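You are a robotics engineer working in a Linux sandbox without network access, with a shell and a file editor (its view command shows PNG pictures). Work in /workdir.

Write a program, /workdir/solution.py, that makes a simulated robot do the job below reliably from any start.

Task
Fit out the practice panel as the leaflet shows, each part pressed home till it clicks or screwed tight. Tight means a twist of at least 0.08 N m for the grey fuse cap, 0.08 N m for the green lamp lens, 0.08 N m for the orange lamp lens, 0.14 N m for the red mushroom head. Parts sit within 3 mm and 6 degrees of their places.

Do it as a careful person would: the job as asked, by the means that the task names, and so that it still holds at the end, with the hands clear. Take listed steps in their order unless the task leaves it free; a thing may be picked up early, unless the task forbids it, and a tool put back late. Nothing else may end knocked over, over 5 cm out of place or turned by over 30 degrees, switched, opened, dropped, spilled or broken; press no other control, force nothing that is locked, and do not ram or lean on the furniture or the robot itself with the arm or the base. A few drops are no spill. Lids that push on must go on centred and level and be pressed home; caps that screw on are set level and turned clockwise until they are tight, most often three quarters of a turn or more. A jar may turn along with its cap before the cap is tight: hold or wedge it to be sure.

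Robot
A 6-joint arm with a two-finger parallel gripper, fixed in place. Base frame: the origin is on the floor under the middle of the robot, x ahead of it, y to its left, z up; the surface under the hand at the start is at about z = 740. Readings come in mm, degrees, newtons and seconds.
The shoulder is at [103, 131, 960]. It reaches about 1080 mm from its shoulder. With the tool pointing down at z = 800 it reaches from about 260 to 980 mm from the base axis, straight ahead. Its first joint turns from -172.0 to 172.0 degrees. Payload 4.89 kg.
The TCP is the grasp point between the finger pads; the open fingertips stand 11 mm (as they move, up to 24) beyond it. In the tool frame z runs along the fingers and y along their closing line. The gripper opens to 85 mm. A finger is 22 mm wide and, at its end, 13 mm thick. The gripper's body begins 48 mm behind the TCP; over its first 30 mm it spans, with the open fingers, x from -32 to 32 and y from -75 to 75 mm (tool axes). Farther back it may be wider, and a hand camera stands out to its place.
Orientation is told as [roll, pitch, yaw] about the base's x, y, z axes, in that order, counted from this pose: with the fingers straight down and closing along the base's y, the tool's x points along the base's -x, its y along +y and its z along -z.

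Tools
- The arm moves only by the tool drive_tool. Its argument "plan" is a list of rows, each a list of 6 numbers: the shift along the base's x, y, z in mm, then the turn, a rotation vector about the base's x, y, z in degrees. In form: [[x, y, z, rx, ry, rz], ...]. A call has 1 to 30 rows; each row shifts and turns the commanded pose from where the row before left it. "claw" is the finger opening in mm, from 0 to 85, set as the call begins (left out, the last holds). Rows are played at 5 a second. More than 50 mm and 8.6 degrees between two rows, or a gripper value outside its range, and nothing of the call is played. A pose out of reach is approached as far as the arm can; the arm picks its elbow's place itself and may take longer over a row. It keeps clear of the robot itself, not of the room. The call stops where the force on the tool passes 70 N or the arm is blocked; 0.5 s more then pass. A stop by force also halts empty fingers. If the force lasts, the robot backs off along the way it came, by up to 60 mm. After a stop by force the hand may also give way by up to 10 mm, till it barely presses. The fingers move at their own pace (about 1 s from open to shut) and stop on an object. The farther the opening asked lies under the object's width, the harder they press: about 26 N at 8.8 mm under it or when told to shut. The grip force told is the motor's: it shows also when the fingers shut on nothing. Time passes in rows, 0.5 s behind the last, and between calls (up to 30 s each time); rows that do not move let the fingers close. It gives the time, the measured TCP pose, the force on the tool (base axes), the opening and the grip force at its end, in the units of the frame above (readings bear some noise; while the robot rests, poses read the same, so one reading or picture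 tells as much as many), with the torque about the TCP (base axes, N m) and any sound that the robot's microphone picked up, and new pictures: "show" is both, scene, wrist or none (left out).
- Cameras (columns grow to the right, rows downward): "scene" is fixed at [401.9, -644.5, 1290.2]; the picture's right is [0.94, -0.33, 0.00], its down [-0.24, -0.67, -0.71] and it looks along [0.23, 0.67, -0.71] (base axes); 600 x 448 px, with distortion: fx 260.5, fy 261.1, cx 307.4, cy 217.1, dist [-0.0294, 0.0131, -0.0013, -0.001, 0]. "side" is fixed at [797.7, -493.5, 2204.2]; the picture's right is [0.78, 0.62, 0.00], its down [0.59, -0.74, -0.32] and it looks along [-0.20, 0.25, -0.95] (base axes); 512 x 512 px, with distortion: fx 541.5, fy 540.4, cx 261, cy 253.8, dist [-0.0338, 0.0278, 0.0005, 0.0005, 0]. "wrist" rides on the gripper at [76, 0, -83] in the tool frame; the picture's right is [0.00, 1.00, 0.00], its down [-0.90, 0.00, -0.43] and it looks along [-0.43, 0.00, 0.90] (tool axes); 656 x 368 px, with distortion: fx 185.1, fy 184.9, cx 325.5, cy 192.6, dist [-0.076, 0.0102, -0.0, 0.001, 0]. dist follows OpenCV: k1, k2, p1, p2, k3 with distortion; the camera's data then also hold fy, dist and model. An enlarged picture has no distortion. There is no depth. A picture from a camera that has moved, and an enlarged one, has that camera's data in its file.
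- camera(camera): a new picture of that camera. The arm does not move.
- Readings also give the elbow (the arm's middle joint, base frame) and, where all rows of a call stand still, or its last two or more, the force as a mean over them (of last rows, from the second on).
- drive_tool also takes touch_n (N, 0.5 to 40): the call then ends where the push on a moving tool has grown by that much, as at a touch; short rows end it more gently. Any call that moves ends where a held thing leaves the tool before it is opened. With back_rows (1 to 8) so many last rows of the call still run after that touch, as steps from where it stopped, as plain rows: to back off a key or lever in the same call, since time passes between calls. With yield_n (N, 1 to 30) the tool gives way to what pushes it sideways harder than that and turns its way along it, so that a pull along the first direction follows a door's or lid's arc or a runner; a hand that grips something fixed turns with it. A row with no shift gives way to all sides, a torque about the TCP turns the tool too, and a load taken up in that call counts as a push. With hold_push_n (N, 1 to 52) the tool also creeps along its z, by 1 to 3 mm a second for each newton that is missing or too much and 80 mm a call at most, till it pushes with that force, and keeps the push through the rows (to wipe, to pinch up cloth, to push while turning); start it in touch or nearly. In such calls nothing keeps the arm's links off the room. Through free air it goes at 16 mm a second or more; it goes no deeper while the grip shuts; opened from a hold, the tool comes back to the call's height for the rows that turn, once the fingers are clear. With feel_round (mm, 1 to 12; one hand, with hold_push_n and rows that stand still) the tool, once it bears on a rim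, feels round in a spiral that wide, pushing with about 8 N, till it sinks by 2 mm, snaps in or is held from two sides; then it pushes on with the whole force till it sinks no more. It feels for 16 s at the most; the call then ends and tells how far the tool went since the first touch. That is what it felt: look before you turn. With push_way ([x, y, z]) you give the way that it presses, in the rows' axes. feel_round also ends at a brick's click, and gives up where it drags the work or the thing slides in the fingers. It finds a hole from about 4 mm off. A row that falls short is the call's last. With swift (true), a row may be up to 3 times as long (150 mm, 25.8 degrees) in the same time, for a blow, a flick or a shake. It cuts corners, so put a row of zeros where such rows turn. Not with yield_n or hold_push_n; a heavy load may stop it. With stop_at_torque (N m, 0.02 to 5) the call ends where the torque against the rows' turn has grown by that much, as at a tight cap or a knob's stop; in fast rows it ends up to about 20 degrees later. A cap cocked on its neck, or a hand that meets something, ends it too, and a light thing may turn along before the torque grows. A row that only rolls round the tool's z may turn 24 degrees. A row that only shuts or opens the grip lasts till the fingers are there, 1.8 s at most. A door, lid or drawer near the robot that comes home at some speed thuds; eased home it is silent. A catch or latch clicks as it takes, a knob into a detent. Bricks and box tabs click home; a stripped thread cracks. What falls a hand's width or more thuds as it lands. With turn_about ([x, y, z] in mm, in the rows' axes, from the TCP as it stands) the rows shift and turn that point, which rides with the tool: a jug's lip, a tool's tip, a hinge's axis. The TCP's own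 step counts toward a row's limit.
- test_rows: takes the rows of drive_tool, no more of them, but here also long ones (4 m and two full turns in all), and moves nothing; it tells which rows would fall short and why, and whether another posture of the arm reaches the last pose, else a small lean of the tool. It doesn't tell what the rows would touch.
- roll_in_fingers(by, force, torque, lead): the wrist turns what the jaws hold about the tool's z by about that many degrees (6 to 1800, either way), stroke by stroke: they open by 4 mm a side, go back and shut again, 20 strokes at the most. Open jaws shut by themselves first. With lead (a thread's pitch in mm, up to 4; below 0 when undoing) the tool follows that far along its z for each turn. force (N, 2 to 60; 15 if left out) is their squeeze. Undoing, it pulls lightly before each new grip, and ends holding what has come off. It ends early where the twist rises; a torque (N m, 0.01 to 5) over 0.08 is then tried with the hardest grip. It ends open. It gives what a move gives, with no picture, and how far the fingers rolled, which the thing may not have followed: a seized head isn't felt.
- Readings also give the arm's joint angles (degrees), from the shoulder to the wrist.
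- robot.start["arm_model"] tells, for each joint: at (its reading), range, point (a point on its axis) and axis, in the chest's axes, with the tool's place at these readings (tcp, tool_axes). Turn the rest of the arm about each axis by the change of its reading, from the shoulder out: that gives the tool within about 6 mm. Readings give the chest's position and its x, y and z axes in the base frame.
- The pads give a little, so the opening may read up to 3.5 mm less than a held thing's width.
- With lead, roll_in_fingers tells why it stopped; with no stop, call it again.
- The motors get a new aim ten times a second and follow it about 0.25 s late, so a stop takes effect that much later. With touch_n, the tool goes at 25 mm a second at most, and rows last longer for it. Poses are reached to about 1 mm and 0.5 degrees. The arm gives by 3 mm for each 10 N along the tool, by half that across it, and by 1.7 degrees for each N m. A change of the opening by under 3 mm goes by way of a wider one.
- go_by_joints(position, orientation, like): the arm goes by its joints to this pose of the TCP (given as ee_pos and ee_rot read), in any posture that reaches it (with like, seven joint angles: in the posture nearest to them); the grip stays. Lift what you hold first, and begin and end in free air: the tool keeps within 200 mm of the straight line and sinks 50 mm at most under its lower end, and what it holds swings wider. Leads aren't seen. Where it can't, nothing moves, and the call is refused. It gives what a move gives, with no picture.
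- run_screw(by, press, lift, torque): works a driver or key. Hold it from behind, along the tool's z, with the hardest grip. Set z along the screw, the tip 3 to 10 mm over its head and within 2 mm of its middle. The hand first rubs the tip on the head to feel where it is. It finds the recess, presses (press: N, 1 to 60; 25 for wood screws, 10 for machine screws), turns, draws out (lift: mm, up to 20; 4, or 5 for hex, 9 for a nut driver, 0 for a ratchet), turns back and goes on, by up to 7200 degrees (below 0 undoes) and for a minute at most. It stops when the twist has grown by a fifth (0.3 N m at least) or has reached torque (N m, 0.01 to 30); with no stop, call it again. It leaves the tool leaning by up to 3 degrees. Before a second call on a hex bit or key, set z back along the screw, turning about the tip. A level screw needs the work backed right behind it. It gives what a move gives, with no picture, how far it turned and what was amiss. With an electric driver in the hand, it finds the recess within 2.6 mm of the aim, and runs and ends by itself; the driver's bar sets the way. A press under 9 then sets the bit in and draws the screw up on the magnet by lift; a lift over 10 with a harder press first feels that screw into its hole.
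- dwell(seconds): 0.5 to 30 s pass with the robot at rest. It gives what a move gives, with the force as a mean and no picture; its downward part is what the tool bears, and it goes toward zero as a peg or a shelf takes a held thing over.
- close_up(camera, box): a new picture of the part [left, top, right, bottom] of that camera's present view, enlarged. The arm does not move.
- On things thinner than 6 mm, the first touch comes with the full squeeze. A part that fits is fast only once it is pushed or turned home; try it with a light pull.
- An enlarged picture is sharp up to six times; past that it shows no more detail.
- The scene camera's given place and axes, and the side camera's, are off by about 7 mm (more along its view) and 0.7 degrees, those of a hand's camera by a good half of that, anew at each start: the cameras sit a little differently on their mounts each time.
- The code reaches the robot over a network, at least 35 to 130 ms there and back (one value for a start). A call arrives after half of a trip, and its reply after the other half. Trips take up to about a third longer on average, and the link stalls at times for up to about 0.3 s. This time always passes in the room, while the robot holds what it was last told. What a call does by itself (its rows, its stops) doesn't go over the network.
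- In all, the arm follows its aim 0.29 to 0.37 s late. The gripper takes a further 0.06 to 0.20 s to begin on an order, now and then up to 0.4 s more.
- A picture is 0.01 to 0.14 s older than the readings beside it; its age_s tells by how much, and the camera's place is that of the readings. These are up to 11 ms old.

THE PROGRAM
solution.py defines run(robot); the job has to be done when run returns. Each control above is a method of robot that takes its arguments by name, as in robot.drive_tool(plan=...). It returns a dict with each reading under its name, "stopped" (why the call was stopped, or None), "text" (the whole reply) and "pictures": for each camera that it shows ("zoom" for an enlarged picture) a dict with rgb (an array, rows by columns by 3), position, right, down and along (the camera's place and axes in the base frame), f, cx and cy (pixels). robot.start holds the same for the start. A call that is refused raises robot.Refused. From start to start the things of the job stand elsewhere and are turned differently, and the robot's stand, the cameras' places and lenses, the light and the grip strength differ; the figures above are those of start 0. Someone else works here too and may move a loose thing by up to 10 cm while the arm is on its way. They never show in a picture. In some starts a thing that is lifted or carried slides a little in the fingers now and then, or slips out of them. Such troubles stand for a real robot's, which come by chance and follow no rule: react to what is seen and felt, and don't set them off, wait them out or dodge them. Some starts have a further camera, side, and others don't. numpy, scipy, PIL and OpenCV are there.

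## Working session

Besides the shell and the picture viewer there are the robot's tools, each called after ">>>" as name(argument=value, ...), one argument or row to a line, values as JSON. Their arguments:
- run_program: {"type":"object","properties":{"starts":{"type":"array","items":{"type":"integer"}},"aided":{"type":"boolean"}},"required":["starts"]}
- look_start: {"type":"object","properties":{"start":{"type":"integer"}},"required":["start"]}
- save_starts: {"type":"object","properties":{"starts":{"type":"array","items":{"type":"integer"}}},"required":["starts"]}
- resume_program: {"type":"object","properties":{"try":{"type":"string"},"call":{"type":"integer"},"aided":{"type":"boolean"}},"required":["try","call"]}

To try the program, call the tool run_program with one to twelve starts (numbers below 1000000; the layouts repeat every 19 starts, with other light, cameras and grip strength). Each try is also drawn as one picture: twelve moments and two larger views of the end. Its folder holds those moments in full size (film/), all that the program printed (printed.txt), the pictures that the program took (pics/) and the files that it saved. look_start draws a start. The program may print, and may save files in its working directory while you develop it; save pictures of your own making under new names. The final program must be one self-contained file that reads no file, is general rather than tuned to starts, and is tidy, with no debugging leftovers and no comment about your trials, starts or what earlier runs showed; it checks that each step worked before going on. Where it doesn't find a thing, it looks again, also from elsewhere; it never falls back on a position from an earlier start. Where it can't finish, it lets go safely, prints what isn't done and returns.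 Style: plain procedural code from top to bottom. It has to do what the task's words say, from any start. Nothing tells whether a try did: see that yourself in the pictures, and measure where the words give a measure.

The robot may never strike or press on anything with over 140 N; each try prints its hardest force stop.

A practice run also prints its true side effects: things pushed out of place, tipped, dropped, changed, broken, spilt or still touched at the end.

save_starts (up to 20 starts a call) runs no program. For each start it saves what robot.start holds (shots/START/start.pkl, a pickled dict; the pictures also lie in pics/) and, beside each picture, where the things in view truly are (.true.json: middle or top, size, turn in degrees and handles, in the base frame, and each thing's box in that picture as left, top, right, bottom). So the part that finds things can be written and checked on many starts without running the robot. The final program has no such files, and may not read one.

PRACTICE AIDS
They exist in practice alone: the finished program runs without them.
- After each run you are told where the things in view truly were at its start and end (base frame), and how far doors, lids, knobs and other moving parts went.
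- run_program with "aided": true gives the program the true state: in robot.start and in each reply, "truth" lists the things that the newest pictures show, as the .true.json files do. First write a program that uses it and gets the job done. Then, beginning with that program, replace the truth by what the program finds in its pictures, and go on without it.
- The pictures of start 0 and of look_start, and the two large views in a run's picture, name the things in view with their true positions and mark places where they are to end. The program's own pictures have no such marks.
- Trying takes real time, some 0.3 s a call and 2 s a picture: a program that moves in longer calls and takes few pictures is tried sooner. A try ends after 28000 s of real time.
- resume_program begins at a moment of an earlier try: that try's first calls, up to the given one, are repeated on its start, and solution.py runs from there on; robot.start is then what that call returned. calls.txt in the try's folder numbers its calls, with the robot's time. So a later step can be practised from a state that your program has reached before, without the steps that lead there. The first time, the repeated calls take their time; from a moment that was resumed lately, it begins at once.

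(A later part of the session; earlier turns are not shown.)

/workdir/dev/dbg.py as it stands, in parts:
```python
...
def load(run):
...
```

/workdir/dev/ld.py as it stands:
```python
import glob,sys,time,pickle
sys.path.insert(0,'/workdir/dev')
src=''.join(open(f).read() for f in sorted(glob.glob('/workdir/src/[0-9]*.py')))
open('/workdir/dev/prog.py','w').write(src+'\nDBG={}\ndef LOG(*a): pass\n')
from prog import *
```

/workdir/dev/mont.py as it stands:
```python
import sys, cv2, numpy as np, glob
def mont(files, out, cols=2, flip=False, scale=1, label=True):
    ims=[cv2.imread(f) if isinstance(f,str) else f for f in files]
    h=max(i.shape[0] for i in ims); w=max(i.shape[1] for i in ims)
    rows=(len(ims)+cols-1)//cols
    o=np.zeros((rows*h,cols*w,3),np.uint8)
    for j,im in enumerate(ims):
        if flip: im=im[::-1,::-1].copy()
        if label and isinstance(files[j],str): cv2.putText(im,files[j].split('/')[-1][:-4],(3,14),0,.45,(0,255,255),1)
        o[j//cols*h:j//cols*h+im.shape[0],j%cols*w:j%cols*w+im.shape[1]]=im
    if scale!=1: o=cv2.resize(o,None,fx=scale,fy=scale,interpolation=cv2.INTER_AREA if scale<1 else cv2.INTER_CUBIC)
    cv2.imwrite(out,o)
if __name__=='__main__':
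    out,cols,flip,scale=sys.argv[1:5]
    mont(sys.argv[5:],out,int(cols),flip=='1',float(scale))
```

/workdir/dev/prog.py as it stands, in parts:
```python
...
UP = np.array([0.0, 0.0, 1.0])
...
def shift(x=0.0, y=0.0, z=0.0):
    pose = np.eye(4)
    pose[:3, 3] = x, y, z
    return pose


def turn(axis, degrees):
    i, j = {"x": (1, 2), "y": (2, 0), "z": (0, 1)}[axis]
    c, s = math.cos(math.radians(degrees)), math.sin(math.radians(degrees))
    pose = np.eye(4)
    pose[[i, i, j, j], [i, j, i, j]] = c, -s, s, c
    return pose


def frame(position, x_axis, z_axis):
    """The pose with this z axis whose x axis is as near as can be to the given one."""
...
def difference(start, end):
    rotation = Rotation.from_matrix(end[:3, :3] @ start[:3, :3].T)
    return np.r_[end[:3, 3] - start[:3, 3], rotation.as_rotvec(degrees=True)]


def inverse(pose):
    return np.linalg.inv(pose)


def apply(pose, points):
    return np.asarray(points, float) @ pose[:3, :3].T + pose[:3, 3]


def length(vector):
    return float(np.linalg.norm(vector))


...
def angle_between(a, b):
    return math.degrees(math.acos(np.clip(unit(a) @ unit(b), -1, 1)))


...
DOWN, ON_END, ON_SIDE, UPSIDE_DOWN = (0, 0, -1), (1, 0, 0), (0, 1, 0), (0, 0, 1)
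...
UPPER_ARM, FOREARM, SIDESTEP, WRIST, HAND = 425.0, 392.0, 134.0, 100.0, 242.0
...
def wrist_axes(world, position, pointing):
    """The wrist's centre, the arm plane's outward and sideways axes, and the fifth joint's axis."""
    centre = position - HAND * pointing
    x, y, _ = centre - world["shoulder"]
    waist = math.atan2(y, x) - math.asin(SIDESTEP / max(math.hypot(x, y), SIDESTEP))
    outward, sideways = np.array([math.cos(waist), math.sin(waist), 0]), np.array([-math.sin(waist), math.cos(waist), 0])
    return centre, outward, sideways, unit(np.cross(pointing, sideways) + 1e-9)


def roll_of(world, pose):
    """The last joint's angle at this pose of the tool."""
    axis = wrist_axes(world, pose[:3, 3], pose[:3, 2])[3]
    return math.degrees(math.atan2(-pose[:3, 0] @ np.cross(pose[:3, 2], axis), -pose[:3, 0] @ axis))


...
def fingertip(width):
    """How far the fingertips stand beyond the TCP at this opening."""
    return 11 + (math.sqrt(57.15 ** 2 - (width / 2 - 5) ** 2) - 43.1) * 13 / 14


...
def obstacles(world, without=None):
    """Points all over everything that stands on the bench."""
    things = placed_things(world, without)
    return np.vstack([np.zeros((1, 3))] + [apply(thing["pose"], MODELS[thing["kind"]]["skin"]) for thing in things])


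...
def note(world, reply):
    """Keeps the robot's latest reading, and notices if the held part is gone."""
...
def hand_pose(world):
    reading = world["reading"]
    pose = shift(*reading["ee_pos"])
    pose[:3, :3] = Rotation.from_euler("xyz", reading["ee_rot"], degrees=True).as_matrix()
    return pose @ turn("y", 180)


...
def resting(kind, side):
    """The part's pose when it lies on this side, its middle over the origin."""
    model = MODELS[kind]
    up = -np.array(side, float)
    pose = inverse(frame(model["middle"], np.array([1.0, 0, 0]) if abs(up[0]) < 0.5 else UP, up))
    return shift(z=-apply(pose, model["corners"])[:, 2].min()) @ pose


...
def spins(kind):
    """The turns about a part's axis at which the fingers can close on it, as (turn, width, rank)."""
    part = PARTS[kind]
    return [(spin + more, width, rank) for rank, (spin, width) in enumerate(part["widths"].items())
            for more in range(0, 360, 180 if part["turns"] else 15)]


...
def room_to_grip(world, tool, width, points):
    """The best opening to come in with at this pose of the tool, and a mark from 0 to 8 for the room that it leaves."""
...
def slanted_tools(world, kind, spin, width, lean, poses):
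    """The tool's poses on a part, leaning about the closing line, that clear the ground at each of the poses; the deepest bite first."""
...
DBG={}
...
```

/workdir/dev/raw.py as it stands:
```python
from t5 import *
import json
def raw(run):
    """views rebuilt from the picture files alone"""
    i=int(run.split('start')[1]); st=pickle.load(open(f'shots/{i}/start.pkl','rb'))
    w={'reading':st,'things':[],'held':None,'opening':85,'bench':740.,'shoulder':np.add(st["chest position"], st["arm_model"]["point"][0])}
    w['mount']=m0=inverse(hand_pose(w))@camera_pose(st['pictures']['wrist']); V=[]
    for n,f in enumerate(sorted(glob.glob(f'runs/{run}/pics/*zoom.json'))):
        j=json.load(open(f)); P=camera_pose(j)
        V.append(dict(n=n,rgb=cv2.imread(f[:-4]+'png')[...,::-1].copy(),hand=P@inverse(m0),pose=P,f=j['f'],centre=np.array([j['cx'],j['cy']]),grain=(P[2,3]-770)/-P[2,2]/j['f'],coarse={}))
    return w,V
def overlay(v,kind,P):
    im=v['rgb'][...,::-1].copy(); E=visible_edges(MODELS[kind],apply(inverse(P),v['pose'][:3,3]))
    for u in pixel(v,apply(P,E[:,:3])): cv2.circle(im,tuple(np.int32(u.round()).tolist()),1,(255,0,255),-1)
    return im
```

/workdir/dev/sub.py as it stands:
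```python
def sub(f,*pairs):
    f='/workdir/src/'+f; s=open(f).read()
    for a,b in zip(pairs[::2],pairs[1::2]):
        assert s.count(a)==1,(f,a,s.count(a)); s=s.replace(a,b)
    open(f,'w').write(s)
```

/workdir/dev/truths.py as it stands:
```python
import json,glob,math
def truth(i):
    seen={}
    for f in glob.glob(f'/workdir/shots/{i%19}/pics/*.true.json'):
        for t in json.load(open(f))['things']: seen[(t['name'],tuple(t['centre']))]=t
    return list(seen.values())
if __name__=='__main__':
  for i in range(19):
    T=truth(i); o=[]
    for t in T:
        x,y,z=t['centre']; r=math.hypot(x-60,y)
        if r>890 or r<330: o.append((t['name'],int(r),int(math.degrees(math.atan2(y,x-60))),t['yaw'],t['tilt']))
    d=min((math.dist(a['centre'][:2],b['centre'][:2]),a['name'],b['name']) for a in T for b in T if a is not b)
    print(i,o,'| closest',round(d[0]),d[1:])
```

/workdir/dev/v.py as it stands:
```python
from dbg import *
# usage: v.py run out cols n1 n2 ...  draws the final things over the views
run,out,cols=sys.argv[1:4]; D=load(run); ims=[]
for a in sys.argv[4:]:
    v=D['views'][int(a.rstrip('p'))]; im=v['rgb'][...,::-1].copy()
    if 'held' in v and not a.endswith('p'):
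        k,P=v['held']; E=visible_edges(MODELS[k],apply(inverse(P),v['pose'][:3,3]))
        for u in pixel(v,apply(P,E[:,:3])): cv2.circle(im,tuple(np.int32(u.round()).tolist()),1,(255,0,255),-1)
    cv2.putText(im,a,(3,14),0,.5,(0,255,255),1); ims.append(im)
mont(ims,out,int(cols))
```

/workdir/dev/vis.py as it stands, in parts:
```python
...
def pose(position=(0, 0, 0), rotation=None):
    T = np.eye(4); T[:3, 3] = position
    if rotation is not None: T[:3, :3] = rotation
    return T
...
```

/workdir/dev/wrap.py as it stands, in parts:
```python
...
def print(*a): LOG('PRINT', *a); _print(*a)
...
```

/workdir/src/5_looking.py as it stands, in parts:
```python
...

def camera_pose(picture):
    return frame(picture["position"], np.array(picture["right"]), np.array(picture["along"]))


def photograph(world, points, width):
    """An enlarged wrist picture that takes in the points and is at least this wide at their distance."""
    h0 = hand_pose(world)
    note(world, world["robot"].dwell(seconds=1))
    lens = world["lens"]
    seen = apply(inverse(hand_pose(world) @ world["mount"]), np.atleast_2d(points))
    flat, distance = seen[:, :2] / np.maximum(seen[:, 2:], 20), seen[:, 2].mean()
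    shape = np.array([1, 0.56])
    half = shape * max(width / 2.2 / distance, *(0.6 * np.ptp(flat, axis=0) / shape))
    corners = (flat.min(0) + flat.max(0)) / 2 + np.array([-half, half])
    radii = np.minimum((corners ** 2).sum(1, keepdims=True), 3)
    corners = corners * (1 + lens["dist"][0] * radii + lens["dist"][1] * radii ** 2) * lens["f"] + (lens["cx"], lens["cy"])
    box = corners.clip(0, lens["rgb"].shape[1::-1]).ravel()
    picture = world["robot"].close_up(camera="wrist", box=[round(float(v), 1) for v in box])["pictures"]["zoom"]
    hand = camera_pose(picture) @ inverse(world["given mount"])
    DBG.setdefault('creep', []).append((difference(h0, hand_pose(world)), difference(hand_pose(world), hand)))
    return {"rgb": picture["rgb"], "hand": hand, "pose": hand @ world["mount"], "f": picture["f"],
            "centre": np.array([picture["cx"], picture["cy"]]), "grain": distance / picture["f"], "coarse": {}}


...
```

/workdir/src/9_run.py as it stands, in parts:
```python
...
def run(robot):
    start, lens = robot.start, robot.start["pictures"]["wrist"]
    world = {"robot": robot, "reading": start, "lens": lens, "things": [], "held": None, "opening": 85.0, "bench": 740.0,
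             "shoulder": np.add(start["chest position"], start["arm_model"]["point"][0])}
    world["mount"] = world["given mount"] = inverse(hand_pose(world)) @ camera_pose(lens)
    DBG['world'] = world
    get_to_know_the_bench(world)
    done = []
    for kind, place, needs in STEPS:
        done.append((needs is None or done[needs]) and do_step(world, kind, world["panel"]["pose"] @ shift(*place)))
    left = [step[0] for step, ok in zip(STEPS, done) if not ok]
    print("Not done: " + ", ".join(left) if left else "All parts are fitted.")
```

```bash
cd /workdir; sort -n /tmp/mem.log | tail -1; pkill -f "free -m" ; for s in 1 2 5 8 9 11; do echo "== $s"; awk '/grasp duct/{p=1} /grasp fuse/{p=0} p' runs/014_start$s/log.txt | grep -v "gripped\|  ! " | cut -d' ' -f3- | cut -c1-140; done; echo; grep -B5 -A3 "PRINT relay" runs/014_start{1,2}/log.txt -h | cut -c1-150
```

```text
2437
== 1
p70 grasp duct cover [746.88 182.92 740.20] False 31 43.00 0.00
p71 hover 0.88 [-0.02 -0.00 0.00 0.00 0.00 -0.14]
p72 lifted 71 0.59 [0.29 -1.88 0.75] 30.70
p73 over seat 72 0.56 [-1.08 -3.67 2.45] 30.70
p73 push {'yield_n': 2} 0.60 [-0.78 -0.44 -0.00 -0.10 -0.04] None [-0.70 0.20 9.50] None
p73 press 0.85 None [-6.50 2.70 28.00] None
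p74 seated 73 0.52 1.48
== 2
p80 grasp duct cover [805.40 390.45 740.35] False 31 43.00 0.00
p81 hover 0.87 [0.41 -0.55 0.00 0.00 0.00 -0.09]
p82 lifted 81 0.54 [1.81 2.83 -2.50] 30.80
p83 over seat 82 0.47 [0.25 0.86 -0.97] 30.80
p83 push {'yield_n': 2} 0.70 [0.58 0.11 0.10 0.10 0.08] None [0.40 2.30 9.10] None
p83 press -0.59 snap [-8.30 0.80 27.10] None
p84 seated 83 0.49 0.19
== 5
p70 grasp duct cover [565.75 513.76 740.00] False 31 43.00 0.00
p71 hover 0.88 [0.58 -0.47 0.00 0.00 0.00 0.11]
p72 lifted 71 0.49 [0.41 -0.90 -0.00] 30.60
p73 over seat 72 0.73 [1.74 -0.96 -0.48] 30.60
p73 push {'yield_n': 2} 0.40 [-0.29 -0.88 -0.00 -0.10 -0.16] None [1.40 -1.20 8.10] None
p73 press -0.05 snap [-6.40 -0.70 26.90] None
p74 seated 73 0.51 -0.01
== 8
p67 grasp duct cover [830.61 361.99 739.93] False 31 43.00 0.00
p68 hover 0.88 [0.08 -0.48 0.00 0.00 0.00 -0.03]
p69 lifted 68 0.73 [0.58 -0.66 -0.34] 30.90
p70 over seat 69 0.47 [-3.23 -4.72 2.82] 30.90
p70 push {'yield_n': 2} 3.89 [0.95 -0.58 -0.80 0.10 -0.10] None [1.00 1.00 9.60] None
p70 push {'feel_round': 2.5} 0.62 [1.35 1.02 1.40 0.10 0.10] None [-0.80 0.80 0.50] stopped in row 12: it sank and bears again, or is held f
p70 press 0.03 snap [-8.00 2.40 27.40] None
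p71 seated 70 0.50 -0.01
== 9
p59 grasp duct cover [913.50 38.20 740.11] False 31 43.00 0.00
p60 hover 0.87 [-0.12 0.66 0.00 0.00 0.00 0.00]
p61 lifted 60 0.49 [0.54 0.65 -0.92] 31.00
p62 over seat 61 0.51 [1.79 3.36 -3.62] 31.00
p62 push {'yield_n': 2} 0.50 [0.85 0.13 -0.30 0.10 0.05] None [0.10 0.10 8.20] None
p62 press 1.05 None [-7.50 2.90 29.30] None
p63 seated 62 0.48 0.86
== 11
p72 grasp duct cover [766.78 386.07 740.20] False 31 43.00 0.00
p73 hover 0.88 [-0.29 0.02 0.00 0.00 0.00 -0.07]
p74 lifted 73 0.63 [0.41 0.06 -0.63] 30.80
p75 over seat 74 0.79 [0.77 -0.84 -0.28] 30.80
p75 push {'yield_n': 2} 0.50 [0.04 0.19 0.10 0.20 0.16] None [-1.90 -0.60 11.10] None
p75 press 1.06 None [-8.00 1.90 27.80] None
p76 seated 75 0.49 1.81

477s c250 p54 push {'feel_round': 2.5} 0.60 [-1.22 -0.06 0.10 -0.40 0.96] snap [-1.00 0.30 -2.50] stopped in row 11: it sank and bears again, or is he
482s c254 p55 seated 54 0.60 1.43
482s c254 p55 grasp relay [811.92 -225.36 740.20] False 28 40.00 0.00
487s c257 p56 hover 0.78 [-0.70 0.18 0.00 0.00 0.00 -0.18]
497s c263 p56 gripped 0.00 28.90 [0.30 0.20 -0.40] [0.28 -0.23 0.31 0.00 0.00 -0.32]
499s c264 p56 PRINT relay: the fingers didn't close on it as they should
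516s c274 p59 refound [754.41 -207.38 740.20 0.00 0.00 19.86]
516s c274 p59 grasp relay [754.41 -207.38 740.20] False 28 40.00 0.00
524s c277 p60 hover 0.78 [0.04 0.36 0.00 0.00 0.00 0.16]
--
625s c322 p68 push {'yield_n': 2} 0.50 [0.58 -1.15 0.10 -0.10 -0.22] snap [-2.20 0.40 25.30] None
631s c326 p69 seated 68 0.66 0.55
631s c326 p69 grasp relay [609.81 -423.65 740.35] False 28 40.00 0.00
636s c329 p70 hover 0.75 [0.48 0.09 0.00 0.00 0.00 0.36]
647s c335 p70 gripped 0.00 29.90 [0.00 -0.20 0.70] [0.21 -0.94 0.37 0.03 -0.31 0.22]
648s c336 p70 PRINT relay: the fingers didn't close on it as they should
662s c346 p73 refound [716.86 -412.46 750.85 -77.25 -55.07 55.07]
662s c346 p73 grasp relay [716.86 -412.46 750.85] True 28 35.00 40.00
670s c349 p74 hover 0.62 [0.62 0.01 0.00 0.00 0.00 -0.09]
```

```bash
cd /workdir; for s in 1 2 5 8 9 11; do echo "== $s"; grep -h " push " runs/014_start$s/log.txt | grep -v "yield_n': 2} -\?[01]\." | cut -c1-150; grep -h "touch above\|press " runs/014_start$s/log.txt | cut -c1-120;  awk '/ seated /{ if ($6<0.5 || $7>1.5 || $7<-1.5) print}' runs/014_start$s/log.txt; done; awk '/grasp relay/{p=1} /grasp duct/{p=0} p' runs/014_start8/log.txt | grep -v "gripped\|  ! " | cut -d' ' -f3- | cut -c1-140
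```

```text
== 1
464s c245 p54 push {'yield_n': 2} 5.10 [-0.72 -0.06 0.20 -0.30 0.06] None [-3.60 0.30 24.40] None
477s c250 p54 push {'feel_round': 2.5} 0.60 [-1.22 -0.06 0.10 -0.40 0.96] snap [-1.00 0.30 -2.50] stopped in row 11: it sank and bears again, or is he
748s c410 p81 push {'yield_n': 2} 10.60 [-0.22 -0.44 0.27 0.24 -0.04] None [0.00 0.20 0.40] None
766s c415 p81 push {'feel_round': 2.5} -0.18 [-1.82 -1.14 0.80 -1.66 0.17] None [0.10 0.70 0.60] stopped in row 19: it sank and bears again, or is hel
1240s c573 p101 push {'yield_n': 2} 2.35 [-0.35 0.53 0.14 0.02 -0.20] None [-1.80 0.30 3.60] None
1252s c578 p101 push {'feel_round': 2.5} 0.65 [-0.75 0.53 -0.09 0.20 -0.10] None [0.80 1.40 -0.10] stopped in row 16: it sank and bears again, or is h
465s c246 p54 touch above mouth stopped in row 3: the force on the tool changed by as much as was asked; the commanded p
671s c364 p73 press 0.85 None [-6.50 2.70 28.00] None
1241s c574 p101 touch above mouth stopped in row 1: the force on the tool changed by as much as was asked; the commanded
== 2
800s c414 p83 press -0.59 snap [-8.30 0.80 27.10] None
803s c417 p84 seated 83 0.49 0.19
== 5
759s c408 p81 push {'yield_n': 2} 5.90 [-0.22 -0.35 0.30 -0.20 0.34] None [0.50 0.20 -0.30] None
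785s c413 p81 push {'feel_round': 2.5} -0.40 [-0.12 -1.25 -0.40 -0.40 0.55] None [-1.50 -0.50 5.50] None
1026s c499 p93 push {'yield_n': 2} 4.55 [-0.46 -0.01 -0.19 -0.11 -0.14] None [-0.70 -2.50 4.20] None
1037s c504 p93 push {'feel_round': 2.5} 0.25 [-0.46 -1.21 0.08 0.31 0.36] None [0.50 -0.20 0.70] stopped in row 13: it sank and bears again, or is hel
677s c361 p73 press -0.05 snap [-6.40 -0.70 26.90] None
== 8
618s c329 p70 push {'yield_n': 2} 3.89 [0.95 -0.58 -0.80 0.10 -0.10] None [1.00 1.00 9.60] None
634s c334 p70 push {'feel_round': 2.5} 0.62 [1.35 1.02 1.40 0.10 0.10] None [-0.80 0.80 0.50] stopped in row 12: it sank and bears again, or is held f
645s c339 p70 press 0.03 snap [-8.00 2.40 27.40] None
504s c263 p59 seated 58 0.63 2.11
== 9
332s c149 p38 push {'yield_n': 2} -2.49 [0.53 -1.92 -0.40 -0.20 0.05] snap [-2.10 -1.40 22.90] None
745s c364 p73 push {'yield_n': 2} 5.80 [-0.57 -0.60 0.10 -0.40 0.15] None [-0.10 0.40 0.20] None
760s c369 p73 push {'feel_round': 2.5} -0.40 [0.63 -1.80 0.50 0.50 0.14] None [-0.80 0.80 0.80] stopped in row 19: it sank and bears again, or is held
1091s c495 p91 push {'yield_n': 2} 5.75 [0.13 -0.11 -0.12 -0.16 0.11] None [1.40 -2.20 4.50] None
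1103s c500 p91 push {'feel_round': 2.5} 0.45 [0.23 -1.51 -0.42 -0.05 0.32] None [0.30 -0.50 0.10] stopped in row 13: it sank and bears again, or is he
1341s c570 p99 push {'yield_n': 2} 3.05 [-0.08 -0.43 -0.20 -0.36 -0.01] None [0.30 -2.70 4.90] None
1357s c575 p99 push {'feel_round': 2.5} 0.04 [0.12 -1.33 -0.14 -0.00 -0.11] None [0.50 0.10 0.10] stopped in row 16: it sank and bears again, or is he
598s c298 p62 press 1.05 None [-7.50 2.90 29.30] None
601s c301 p63 seated 62 0.48 0.86
== 11
809s c425 p83 push {'yield_n': 2} 2.10 [-0.82 -0.40 -0.10 -0.00 0.26] None [0.20 -0.10 0.00] None
726s c378 p75 press 1.06 None [-8.00 1.90 27.80] None
730s c381 p76 seated 75 0.49 1.81
p51 grasp relay [812.73 -163.60 739.93] False 28 40.00 0.00
p52 hover 0.00 [1.65 0.92 0.00 0.00 0.00 0.85]
p52 PRINT relay: it is no longer where it was
p55 refound [826.74 -85.93 739.93 0.00 0.00 145.76]
p55 grasp relay [826.74 -85.93 739.93] False 28 40.00 0.00
p56 hover 0.73 [0.03 -0.02 0.00 0.00 0.00 -0.30]
p57 lifted 56 0.63 [0.13 0.77 1.31] 27.50
p58 over seat 57 0.53 [2.53 -0.98 7.93] 27.50
p58 push {'yield_n': 2} 0.80 [1.05 0.46 -0.10 -0.00 0.30] snap [-0.30 1.10 24.00] None
p59 seated 58 0.63 2.11
p59 grasp relay [708.37 -322.61 745.93] False 28 40.00 0.00
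p60 hover 0.73 [-0.06 -0.17 0.00 0.00 0.00 0.32]
p61 lifted 60 0.49 [0.33 -0.68 -0.69] 28.00
p62 over seat 61 0.48 [-0.97 -0.13 -0.17] 28.00
p62 push {'yield_n': 2} 0.60 [0.85 0.45 0.10 -0.00 -0.40] snap [-1.10 3.90 23.60] None
p63 seated 62 0.60 0.87
p63 grasp relay [869.09 -294.59 739.93] False 28 40.00 0.00
p64 hover 0.78 [0.09 -0.07 0.00 0.00 0.00 -1.16]
p65 lifted 64 0.48 [2.01 -4.35 -2.75] 28.00
p66 over seat 65 0.40 [0.73 -3.11 -2.17] 28.00
p66 push {'yield_n': 2} 0.31 [0.45 0.59 -0.60 0.00 -0.20] snap [-0.90 1.20 24.50] None
p67 seated 66 0.63 0.45
```

```bash
cd /workdir; cat > dev/t9.py <<'E'
from dbg import *
for s in (1,5):
    D=pickle.load(open(f'runs/014_start{s}/dbg.pkl','rb'))
    for n,(a,b) in list(enumerate(D['creep']))[1:12]: print(n,a,b)
    C=np.array(D['creep'])[27:]; print(abs(C).mean(0),abs(C).max(0))
E
python3 dev/t9.py; for s in 1 2 5 8 9 11; do head -1 runs/014_start$s/log.txt; done
```

```text
1 [-0.1  0.   0.2  0.   0.   0. ] [ 0.02  0.01 -0.38  0.03 -0.01  0.  ]
2 [0.  0.1 0.1 0.  0.  0. ] [-0.08  0.13 -0.06  0.    0.02  0.01]
3 [ 0.   0.   0.  -0.  -0.   0.1] [ 1.03  1.35  0.66  0.01 -0.07 -0.06]
4 [0.  0.  0.1 0.  0.  0. ] [ 0.22 -0.18 -1.15  0.05  0.06  0.02]
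5 [ 0.   0.   0.  -0.  -0.1  0. ] [ 0.02  0.06  0.4   0.04  0.06 -0.05]
6 [ 0.1 -0.1  0.   0.   0.   0. ] [ 0.45 -1.07 -0.43 -0.06  0.01 -0.04]
7 [ 0.    0.    0.    0.08 -0.05  0.03] [ 2.47 -0.96  0.41 -0.09 -0.11  0.02]
8 [0.  0.  0.1 0.  0.  0. ] [ 1.31 -1.49  0.27 -0.07 -0.01  0.02]
9 [ 0.1   0.2  -0.1  -0.01 -0.1  -0.  ] [-0.14  0.09  0.07  0.01  0.05  0.08]
10 [ 0.   -0.1   0.    0.1   0.01  0.01] [-0.3   0.07 -0.11 -0.   -0.05 -0.01]
11 [0. 0. 0. 0. 0. 0.] [-0.03  0.11 -0.03  0.04 -0.04  0.04]
[[0.03 0.04 0.05 0.01 0.   0.01]
 [0.78 1.   0.16 0.05 0.05 0.03]] [[0.2  0.2  0.2  0.1  0.1  0.2 ]
 [2.66 1.84 0.95 0.12 0.13 0.06]]
1 [ 0.1   0.1   0.    0.09 -0.04  0.01] [-0.41  0.05 -0.43 -0.01  0.1  -0.02]
2 [ 0.  -0.1  0.1  0.   0.   0. ] [ 0.13 -0.19 -0.19  0.04 -0.04  0.02]
3 [ 0.1  0.1  0.1  0.  -0.1 -0. ] [-0.06  0.04 -0.19 -0.03  0.04  0.  ]
4 [0.  0.1 0.1 0.  0.  0. ] [-0.09  1.33 -0.13  0.06  0.08  0.01]
5 [ 0.   0.   0.   0.   0.  -0.1] [ 0.27  0.05 -0.67  0.09  0.02  0.02]
6 [ 0.  -0.1  0.   0.  -0.   0.1] [ 0.34  0.01 -0.14 -0.01 -0.   -0.04]
7 [ 0.  -0.1  0.1  0.   0.   0. ] [ 0.65 -0.25 -0.04  0.09 -0.09 -0.06]
8 [0.  0.  0.1 0.  0.  0. ] [-0.1   0.71  0.18 -0.02 -0.02 -0.03]
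9 [0. 0. 0. 0. 0. 0.] [ 1.61  0.31  0.06  0.05 -0.08  0.02]
10 [ 0.   0.  -0.1  0.   0.   0. ] [ 0.07  0.41 -0.33  0.03  0.07 -0.02]
11 [ 0.   -0.2   0.    0.1   0.01  0.01] [ 0.41  0.12  0.16 -0.01 -0.05 -0.02]
[[0.02 0.04 0.07 0.01 0.01 0.02]
 [0.65 0.47 0.16 0.04 0.05 0.02]] [[0.1  0.2  1.5  0.1  0.1  0.5 ]
 [1.98 2.   0.47 0.13 0.12 0.06]]
44s c27 p9 cal [0.82 0.75 0.75 0.74 0.67 0.70 0.81] [564.37 -20.06 740.20 0.00 0.00 -0.06] [-1.12 2.18 0.26 -0.02 0.29 -0.08]
45s c27 p9 cal [0.80 0.76 0.70 0.73 0.68 0.69 0.80] [612.19 130.07 740.35 0.00 0.00 0.02] [0.83 2.26 3.90 -0.16 0.32 -0.10]
51s c30 p10 cal [0.76 0.70 0.67 0.69 0.62 0.66 0.72] [613.66 81.00 740.00 0.00 0.00 -0.05] [-1.06 1.04 -3.67 -0.40 0.06 0.30]
43s c27 p9 cal [0.79 0.71 0.70 0.75 0.67 0.73 0.66] [612.36 29.32 739.93 0.00 0.00 -0.00] [2.20 -1.99 9.05 0.41 -0.27 0.13]
48s c27 p9 cal [0.82 0.74 0.69 0.74 0.66 0.72 0.79] [712.22 -19.16 740.11 0.00 0.00 -0.05] [0.30 2.23 -3.09 -0.14 0.39 -0.05]
46s c27 p9 cal [0.79 0.71 0.65 0.69 0.66 0.70 0.74] [713.44 30.73 740.20 0.00 0.00 -0.06] [2.07 2.08 1.56 -0.37 0.22 -0.10]
```

```bash
cd /workdir; python3 - <<'E'
import sys; sys.path.insert(0,'dev')
from sub import sub
sub('5_looking.py','''def camera_pose(picture):
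    return frame(picture["position"], np.array(picture["right"]), np.array(picture["along"]))


''','','''    h0 = hand_pose(world)
    note(world, world["robot"].dwell(seconds=1))
    lens = world["lens"]
    seen = apply(inverse(hand_pose(world) @''','''    lens, hand = world["lens"], hand_pose(world)
    seen = apply(inverse(hand @''','''    hand = camera_pose(picture) @ inverse(world["given mount"])
    DBG.setdefault('creep', []).append((difference(h0, hand_pose(world)), difference(hand_pose(world), hand)))
''','')
sub('9_run.py','''world["given mount"] = inverse(hand_pose(world)) @ camera_pose(lens)''','''inverse(hand_pose(world)) @ frame(lens["position"], np.array(lens["right"]), np.array(lens["along"]))''')
s=open('dev/raw.py').read(); open('dev/raw.py','w').write(s.replace('def raw','def camera_pose(j): return frame(j["position"],np.array(j["right"]),np.array(j["along"]))\ndef raw'))
E
sed -n '356,367p' runs/014_start1/calls.txt | cut -c1-220
cat > solution.py <<'E'
def run(robot):
    def go(rows,**k):
        r=robot.drive_tool(plan=rows,**k); print(k,r['ee_pos'],r['force'],r.get('heard'),str(r['stopped'])[:40]); return r
    Z=[0]*6
    print(robot.start['ee_pos'])
    for f in (28,32,36,40,45):
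        r=go([Z]*10,hold_push_n=f)
        if r.get('heard'): break
    go([[0,0,20,0,0,0]]*2)
E
```

```text
356 654.2 s drive_tool
357 655.5 s drive_tool
358 656.8 s drive_tool
359 659.8 s drive_tool
360 661.5 s drive_tool
361 663.0 s drive_tool
362 664.7 s drive_tool
363 667.5 s drive_tool
364 670.9 s drive_tool
365 672.4 s drive_tool
366 674.0 s dwell
367 674.0 s close_up
```

>>> resume_program(
  try="014_start1",
  call=363,
)

```text
start 1: the program ran to its end; ended at 674 s after 2 calls; force stops 0; side effects: none; picture: runs/015_start1/film.png
truly, at the start (base frame, mm): white fuse middle [422.0, -155.0, 759.0], turned -21.0 degrees; white fuse middle [706.0, -119.0, 759.0], turned 96.0 degrees; black power module middle [573.0, 282.0, 769.0], turned 149.0 degrees; white processor module middle [747.0, 3.0, 769.0], turned 124.0 degrees; blue input module middle [461.0, 236.0, 772.0], turned 77.0 degrees; red output module middle [704.0, 330.0, 772.0], turned 14.0 degrees; green terminal block middle [709.0, -230.0, 752.0], turned -66.0 degrees; orange terminal block middle [476.0, -497.0, 752.0], turned -148.0 degrees; clear relay middle [908.0, -363.0, 760.0], turned 19.0 degrees; clear relay middle [633.0, -258.0, 760.0], turned 95.0 degrees; clear relay middle [810.0, -225.0, 760.0], turned 106.0 degrees; grey fuse cap middle [773.0, -89.0, 754.0], turned 115.0 degrees; grey fuse cap middle [550.0, -306.0, 754.0], turned 139.0 degrees; green lamp lens middle [421.0, -290.0, 751.0], turned 5.0 degrees; orange lamp lens middle [481.0, -286.0, 751.0], turned -39.0 degrees; red mushroom head middle [500.0, -417.0, 754.0], turned -134.0 degrees
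truly, at the end (base frame, mm): white fuse middle [422.0, -155.0, 759.0], turned -21.0 degrees; white fuse middle [706.0, -119.0, 759.0], turned 96.0 degrees; black power module middle [578.0, 145.0, 799.0], turned -90.0 degrees; white processor module middle [578.0, 95.0, 799.0], turned -90.0 degrees; blue input module middle [578.0, 45.0, 802.0], turned -90.0 degrees; red output module middle [578.0, -5.0, 802.0], turned -90.0 degrees; green terminal block middle [570.0, 45.0, 838.0], turned -90.0 degrees; orange terminal block middle [570.0, -5.0, 838.0], turned -90.0 degrees; clear relay middle [583.0, -170.0, 810.0], turned -90.0 degrees; clear relay middle [583.0, -71.0, 807.0], turned 91.0 degrees; clear relay middle [583.0, -120.0, 810.0], turned 90.0 degrees; grey fuse cap middle [773.0, -89.0, 754.0], turned 115.0 degrees; grey fuse cap middle [550.0, -306.0, 754.0], turned 139.0 degrees; green lamp lens middle [421.0, -290.0, 751.0], turned 5.0 degrees; orange lamp lens middle [481.0, -286.0, 751.0], turned -39.0 degrees; red mushroom head middle [500.0, -417.0, 754.0], turned -134.0 degrees
[649.5, -105.4, 832.9]
{'hold_push_n': 28} [650.4, -105.5, 823.6] [-3.7, 2.9, 27.3] snap None
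{} [650.0, -106.0, 851.9] [0.2, 0.0, 1.1] None None
```

```bash
cd /workdir; cat > dev/t8.py <<'E'
from t5 import *
D=pickle.load(open('runs/014_start9/dbg.pkl','rb')); w=D['world']; w['things']=D['first']; w['panel']=w['things'][0]
th=max((t for t in w['things'] if t['kind']=='relay'),key=lambda t:t['pose'][0,3]); print(th['pose'], length((th['pose'][:3,3]-w['shoulder'])[:2]),w['shoulder'])
kind=th['kind']; pose=th['pose']; pts=obstacles(w,th); rest=resting(kind,DOWN)
for (spin,width,rank),lean in itertools.product(spins(kind),range(-180,180,10)):
    pointing = turn("z", spin) @ turn("y", 180 + lean)
    slants = [angle_between((p @ pointing)[:3, 2], -UP) for p in (pose, rest)]
    if 25<max(slants)<75 and (pose@pointing)[0,2]>0:
        T=slanted_tools(w,kind,spin,width,lean,[pose,shift(z=w['bench'])@rest])
        def span(p):
            centre, outward, sideways, axis = wrist_axes(w, p[:3, 3], p[:3, 2]); j=centre - WRIST * axis - SIDESTEP * sideways; return round(length(j-w['shoulder']))
        print(spin,width,lean,len(T),[(h,span(pose@t),round(roll_of(w,pose@t)),room_to_grip(w,pose@t,width,pts)) for h,t in T[:1]])
E
python3 dev/t8.py
```

```text
[[  -0.22   -0.98    0.   1062.02]
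 [   0.98   -0.22    0.   -366.62]
 [   0.      0.      1.    740.11]
 [   0.      0.      0.      1.  ]] 1066.9848317789017 [ 60.    0.  959.9]
90 28 30 35 [(11, 861, 140, (None, 0.0))]
90 28 40 35 [(11, 839, 141, (None, 0.0))]
90 28 50 35 [(11, 827, 145, (None, 0.0))]
90 28 60 35 [(11, 826, 150, (None, 0.0))]
90 28 70 25 [(11, 839, 158, (None, 0.0))]
270 28 -70 0 []
270 28 -60 0 []
270 28 -50 2 [(2.5, 825, -35, (None, 0.0))]
270 28 -40 35 [(11, 839, -39, (None, 0.0))]
270 28 -30 35 [(11, 861, -40, (None, 0.0))]
0 21 30 35 [(11, 900, -128, (None, 0.0))]
0 21 40 35 [(11, 889, -130, (None, 0.0))]
0 21 50 35 [(11, 886, -133, (None, 0.0))]
0 21 60 35 [(11, 891, -138, (None, 0.0))]
0 21 70 26 [(11, 909, -148, (None, 0.0))]
180 21 -70 0 []
180 21 -60 0 []
180 21 -50 3 [(2.5, 884, 47, (None, 0.0))]
180 21 -40 35 [(11, 889, 50, (None, 0.0))]
180 21 -30 35 [(11, 900, 52, (None, 0.0))]
```

```bash
cd /workdir; cat >> dev/t8.py <<'E'
print()
for mis in (0,10,20,30,40):
  o=[]
  for bite in (12,6,0,-3):
    best=(1e9,)
    for lean,sg in itertools.product(range(30,80,5),(1,-1)):
        t=turn('z',90+sg*mis)@shift(z=28)@turn('y',180+lean)@shift(0,0,bite-fingertip(28))
        best=min(best,(span(pose@t),lean,sg))
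    o.append(best)
  print(mis,o)
st=pickle.load(open('shots/9/start.pkl','rb')); print(st['arm_model'])
E
python3 dev/t8.py | tail -6; python3 dev/truths.py | cut -c1-260
```

```text
0 [(825, 55, -1), (820, 55, -1), (816, 55, -1), (813, 55, -1)]
10 [(812, 55, -1), (807, 55, -1), (802, 55, -1), (800, 55, -1)]
20 [(804, 55, -1), (798, 60, -1), (793, 55, -1), (790, 60, -1)]
30 [(801, 55, -1), (795, 60, -1), (789, 60, -1), (786, 60, -1)]
40 [(804, 55, -1), (798, 60, -1), (792, 60, -1), (790, 60, -1)]
{'at': [-51.63, 7.0, 0.0, 101.51, 108.51, 90.0, -51.63], 'range': [[-170.0, 170.0], [-95.0, 112.0], [0.0, 0.0], [2.0, 164.0], [-66.0, 273.0], [-170.0, 170.0], [-175.0, 175.0]], 'point': [[60.0, 0.0, 0.0], [168.2, 85.7, 0.0], [168.2, 85.7, 0.0], [97.7, -36.3, 421.8], [328.4, -327.7, 297.4], [428.0, -248.9, 297.4], [490.0, -327.3, 197.4]], 'axis': [[0.0, 0.0, 1.0], [0.784, 0.6207, 0.0], [0.0, 0.0, 0.0], [0.784, 0.6207, 0.0], [-0.784, -0.6207, 0.0], [-0.6207, 0.784, 0.0], [0.0, 0.0, -1.0]], 'slides': [False, False, False, False, False, False, False], 'tcp': [490.1, -327.3, 55.3], 'tool_axes': [[-1.0, 0.0, 0.0], [0.0, 1.0, 0.0], [0.0, 0.0, -1.0]]}
0 [('orange lamp lens', 302, -12, -99.0, 0)] | closest 65 ('clear relay', 'red mushroom head')
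1 [('clear relay', 922, -23, 19.0, 0)] | closest 60 ('green lamp lens', 'orange lamp lens')
2 [('white processor module', 942, 25, 166.0, 0)] | closest 49 ('green terminal block', 'white fuse')
3 [('grey fuse cap', 926, 19, 70.0, 0)] | closest 62 ('clear relay', 'clear relay')
4 [('green lamp lens', 320, -9, -150.0, 0)] | closest 57 ('clear relay', 'white processor module')
5 [('blue input module', 949, 26, -111.0, 0), ('green terminal block', 892, -21, 140.0, 0)] | closest 45 ('green lamp lens', 'white fuse')
6 [] | closest 58 ('clear relay', 'clear relay')
7 [('blue input module', 939, 20, 23.0, 0)] | closest 40 ('clear relay', 'white fuse')
8 [] | closest 49 ('clear relay', 'grey fuse cap')
9 [('clear relay', 1068, -20, 12.0, 0), ('grey fuse cap', 948, -19, 137.0, 0), ('grey fuse cap', 939, -30, 113.0, 0), ('red mushroom head', 912, -37, -167.0, 0)] | closest 49 ('clear relay', 'white fuse')
10 [] | closest 46 ('clear relay', 'white fuse')
11 [('orange terminal block', 904, -22, 141.0, 90), ('clear relay', 997, -18, 93.0, 0), ('grey fuse cap', 893, -16, 72.0, 0), ('red mushroom head', 932, -30, 41.0, 0)] | closest 57 ('clear relay', 'orange lamp lens')
12 [('orange lamp lens', 306, 8, -157.0, 0)] | closest 53 ('red mushroom head', 'white fuse')
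13 [] | closest 53 ('clear relay', 'clear relay')
14 [] | closest 54 ('orange lamp lens', 'white fuse')
15 [] | closest 48 ('clear relay', 'grey fuse cap')
16 [('white processor module', 933, 43, -71.0, 0)] | closest 52 ('clear relay', 'orange lamp lens')
17 [] | closest 46 ('green lamp lens', 'white fuse')
18 [('white processor module', 893, 32, 9.0, 0)] | closest 61 ('clear relay', 'green lamp lens')
```

```bash
cd /workdir; cat > dev/inhand.py <<'E'
import sys,re
for r in sys.argv[1:]:
    print('==',r); row=''
    for L in open(f'runs/{r}/log.txt'):
        a=L.split(' ',3)[3].strip()
        if a.startswith('grasp'): print(row); row=a[6:16].ljust(11)
        m=re.match(r'(lifted|over seat|over spot) (\d+) (\S+) \[(.*)\]',a)
        if m: x,z,p=map(float,m[4].split()); row+=f" | {m[2]:>3} {m[3]} t{0.8*x+0.6*z:5.1f} l{-0.6*x+0.8*z:5.1f} p{p:5.1f}"
        m=re.match(r'push .*?\} (\S+)',a)
        if m: row+=' L'+m[1]
    print(row)
E
python3 dev/inhand.py 014_start9 014_start1 | cut -c1-120
```

```text
== 014_start9

power modu  |  28 0.50 t -0.3 l -0.9 p -0.8 |  29 0.44 t -0.2 l  0.2 p -0.3 L-1.39
processor   |  32 0.54 t -0.2 l  0.6 p -0.2 |  33 0.48 t  2.2 l  0.2 p  3.4 L-1.90
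input modu  |  36 0.59 t -0.5 l  0.6 p -0.3 |  37 0.49 t  1.2 l  0.4 p  3.6 L-2.49
output mod  |  40 0.51 t -0.2 l  0.8 p -0.3 |  41 0.53 t  1.1 l -2.5 p  2.5 L-1.80
green term  |  44 0.62 t  0.4 l  0.6 p -0.1 |  45 0.56 t -0.0 l -0.3 p  0.1 L0.10
orange ter  |  48 0.55 t  0.5 l  1.0 p  0.1 |  49 0.50 t  0.2 l -3.0 p  0.9 L0.00
relay [915  |  52 0.67 t -0.3 l -0.2 p -0.8 |  53 0.48 t  0.1 l  0.7 p  0.9 L0.81
relay [613  |  56 0.58 t -0.1 l  0.5 p -0.3 |  57 0.44 t -0.5 l -0.2 p -0.9 L0.60
duct cover  |  60 0.49 t  0.8 l  0.2 p -0.9 |  61 0.51 t  3.4 l  1.6 p -3.6 L0.50
fuse [608.  |  64 0.61 t -1.8 l -9.1 p -5.0 |  65 0.60 t -3.1 l-13.4 p -5.8
fuse [800.  |  67 0.50 t  0.8 l  9.9 p  1.9 |  68 0.51 t  1.1 l  8.1 p  2.9 L-0.39
fuse [878.  |  71 0.79 t -0.2 l  2.2 p  0.3 |  72 0.55 t  1.8 l 15.1 p  4.3 L5.80 L-0.40
fuse cap [  |  75 0.43 t  0.0 l  1.4 p -0.3 |  76 0.44 t -0.1 l  1.8 p -0.1
fuse cap [  |  78 0.37 t -0.4 l  2.4 p -0.7 |  79 0.43 t -1.3 l -0.1 p -1.1 L0.55
fuse cap [  |  82 0.43 t  0.2 l -0.5 p  0.1 |  83 0.43 t  0.6 l -0.2 p  0.2
fuse cap [  |  85 0.35 t -0.5 l  1.7 p -0.6 |  86 0.48 t -0.8 l -2.2 p  0.1 L0.25
mushroom h  |  89 0.89 t -0.1 l  0.2 p -0.3 |  90 0.43 t -1.2 l -2.0 p  0.0 L5.75 L0.45
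orange len  |  93 0.81 t -0.1 l  1.2 p -0.2 |  94 0.53 t -2.0 l  1.0 p -8.1 L0.05
green lens  |  97 0.70 t -0.0 l -1.4 p  1.0 |  98 0.50 t -0.6 l -2.3 p  0.7 L3.05 L0.04
== 014_start1

power modu  |  28 0.48 t -0.4 l  0.1 p -0.4 |  29 0.44 t  1.1 l -0.1 p -0.2 L-0.10
processor   |  32 0.44 t -0.4 l -0.6 p -0.6 |  33 0.36 t  0.3 l  0.1 p -0.2 L-0.30
input modu  |  36 0.43 t -0.2 l  0.8 p -0.3 |  37 0.51 t  2.3 l -3.4 p  2.5 L-0.40
output mod  |  40 0.62 t -0.2 l  0.7 p -0.3 |  41 0.44 t  0.7 l -0.3 p -0.2 L-0.20
green term  |  44 0.64 t  0.2 l  0.1 p  0.1 |  45 0.58 t  0.6 l -1.4 p  0.0 L-0.09
orange ter  |  48 0.61 t -0.1 l  0.4 p -0.1 |  49 0.54 t -0.3 l -5.4 p  2.4 L-0.20
relay [634  |  52 0.48 t -0.6 l -1.9 p -1.2 |  53 0.43 t  0.3 l -1.8 p  0.7 L5.10 L0.60
relay [811 
relay [754  |  60 0.49 t -1.7 l -5.8 p -2.9 |  61 0.37 t  0.5 l  0.8 p  0.7 L0.79
relay [909  |  64 0.68 t  0.1 l  0.2 p -0.5 |  65 0.71 t -0.1 l  0.2 p -0.2
relay [575  |  67 0.63 t -0.4 l -0.2 p -0.5 |  68 0.41 t  1.1 l -0.7 p -0.3 L0.50
duct cover  |  71 0.59 t -0.9 l -1.7 p  0.8 |  72 0.56 t -3.1 l -2.3 p  2.5 L0.60
fuse [423.  |  75 0.57 t  1.0 l  4.0 p  2.6 |  76 0.78 t  0.2 l  2.9 p  0.8 L-0.10
fuse [707.  |  79 0.67 t -0.7 l  1.8 p -0.4 |  80 0.79 t -0.3 l  2.2 p  0.5 L10.60 L-0.18
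fuse cap [  |  83 0.65 t  0.0 l  1.8 p -0.2 |  84 0.44 t  0.3 l  1.5 p -0.9 L0.45
fuse cap [  |  87 0.44 t -0.3 l  0.4 p -0.7 |  88 0.38 t  0.3 l  1.6 p -0.8 L0.35
mushroom h  |  91 0.46 t  0.1 l -3.3 p  1.2 |  92 0.49 t  0.4 l -3.0 p  2.7 L0.75
orange len  |  95 0.54 t  0.3 l  0.9 p  1.1 |  96 0.52 t  0.2 l -3.0 p  2.1 L0.05
green lens  |  99 0.45 t -0.3 l  3.0 p -0.1 | 100 0.50 t  0.1 l -0.7 p  3.0 L2.35 L0.65
```

```bash
cd /workdir; python3 dev/v.py 014_start9 /tmp/a.png 2 37 65 72 94 75 90
```

```text
(no output)
```

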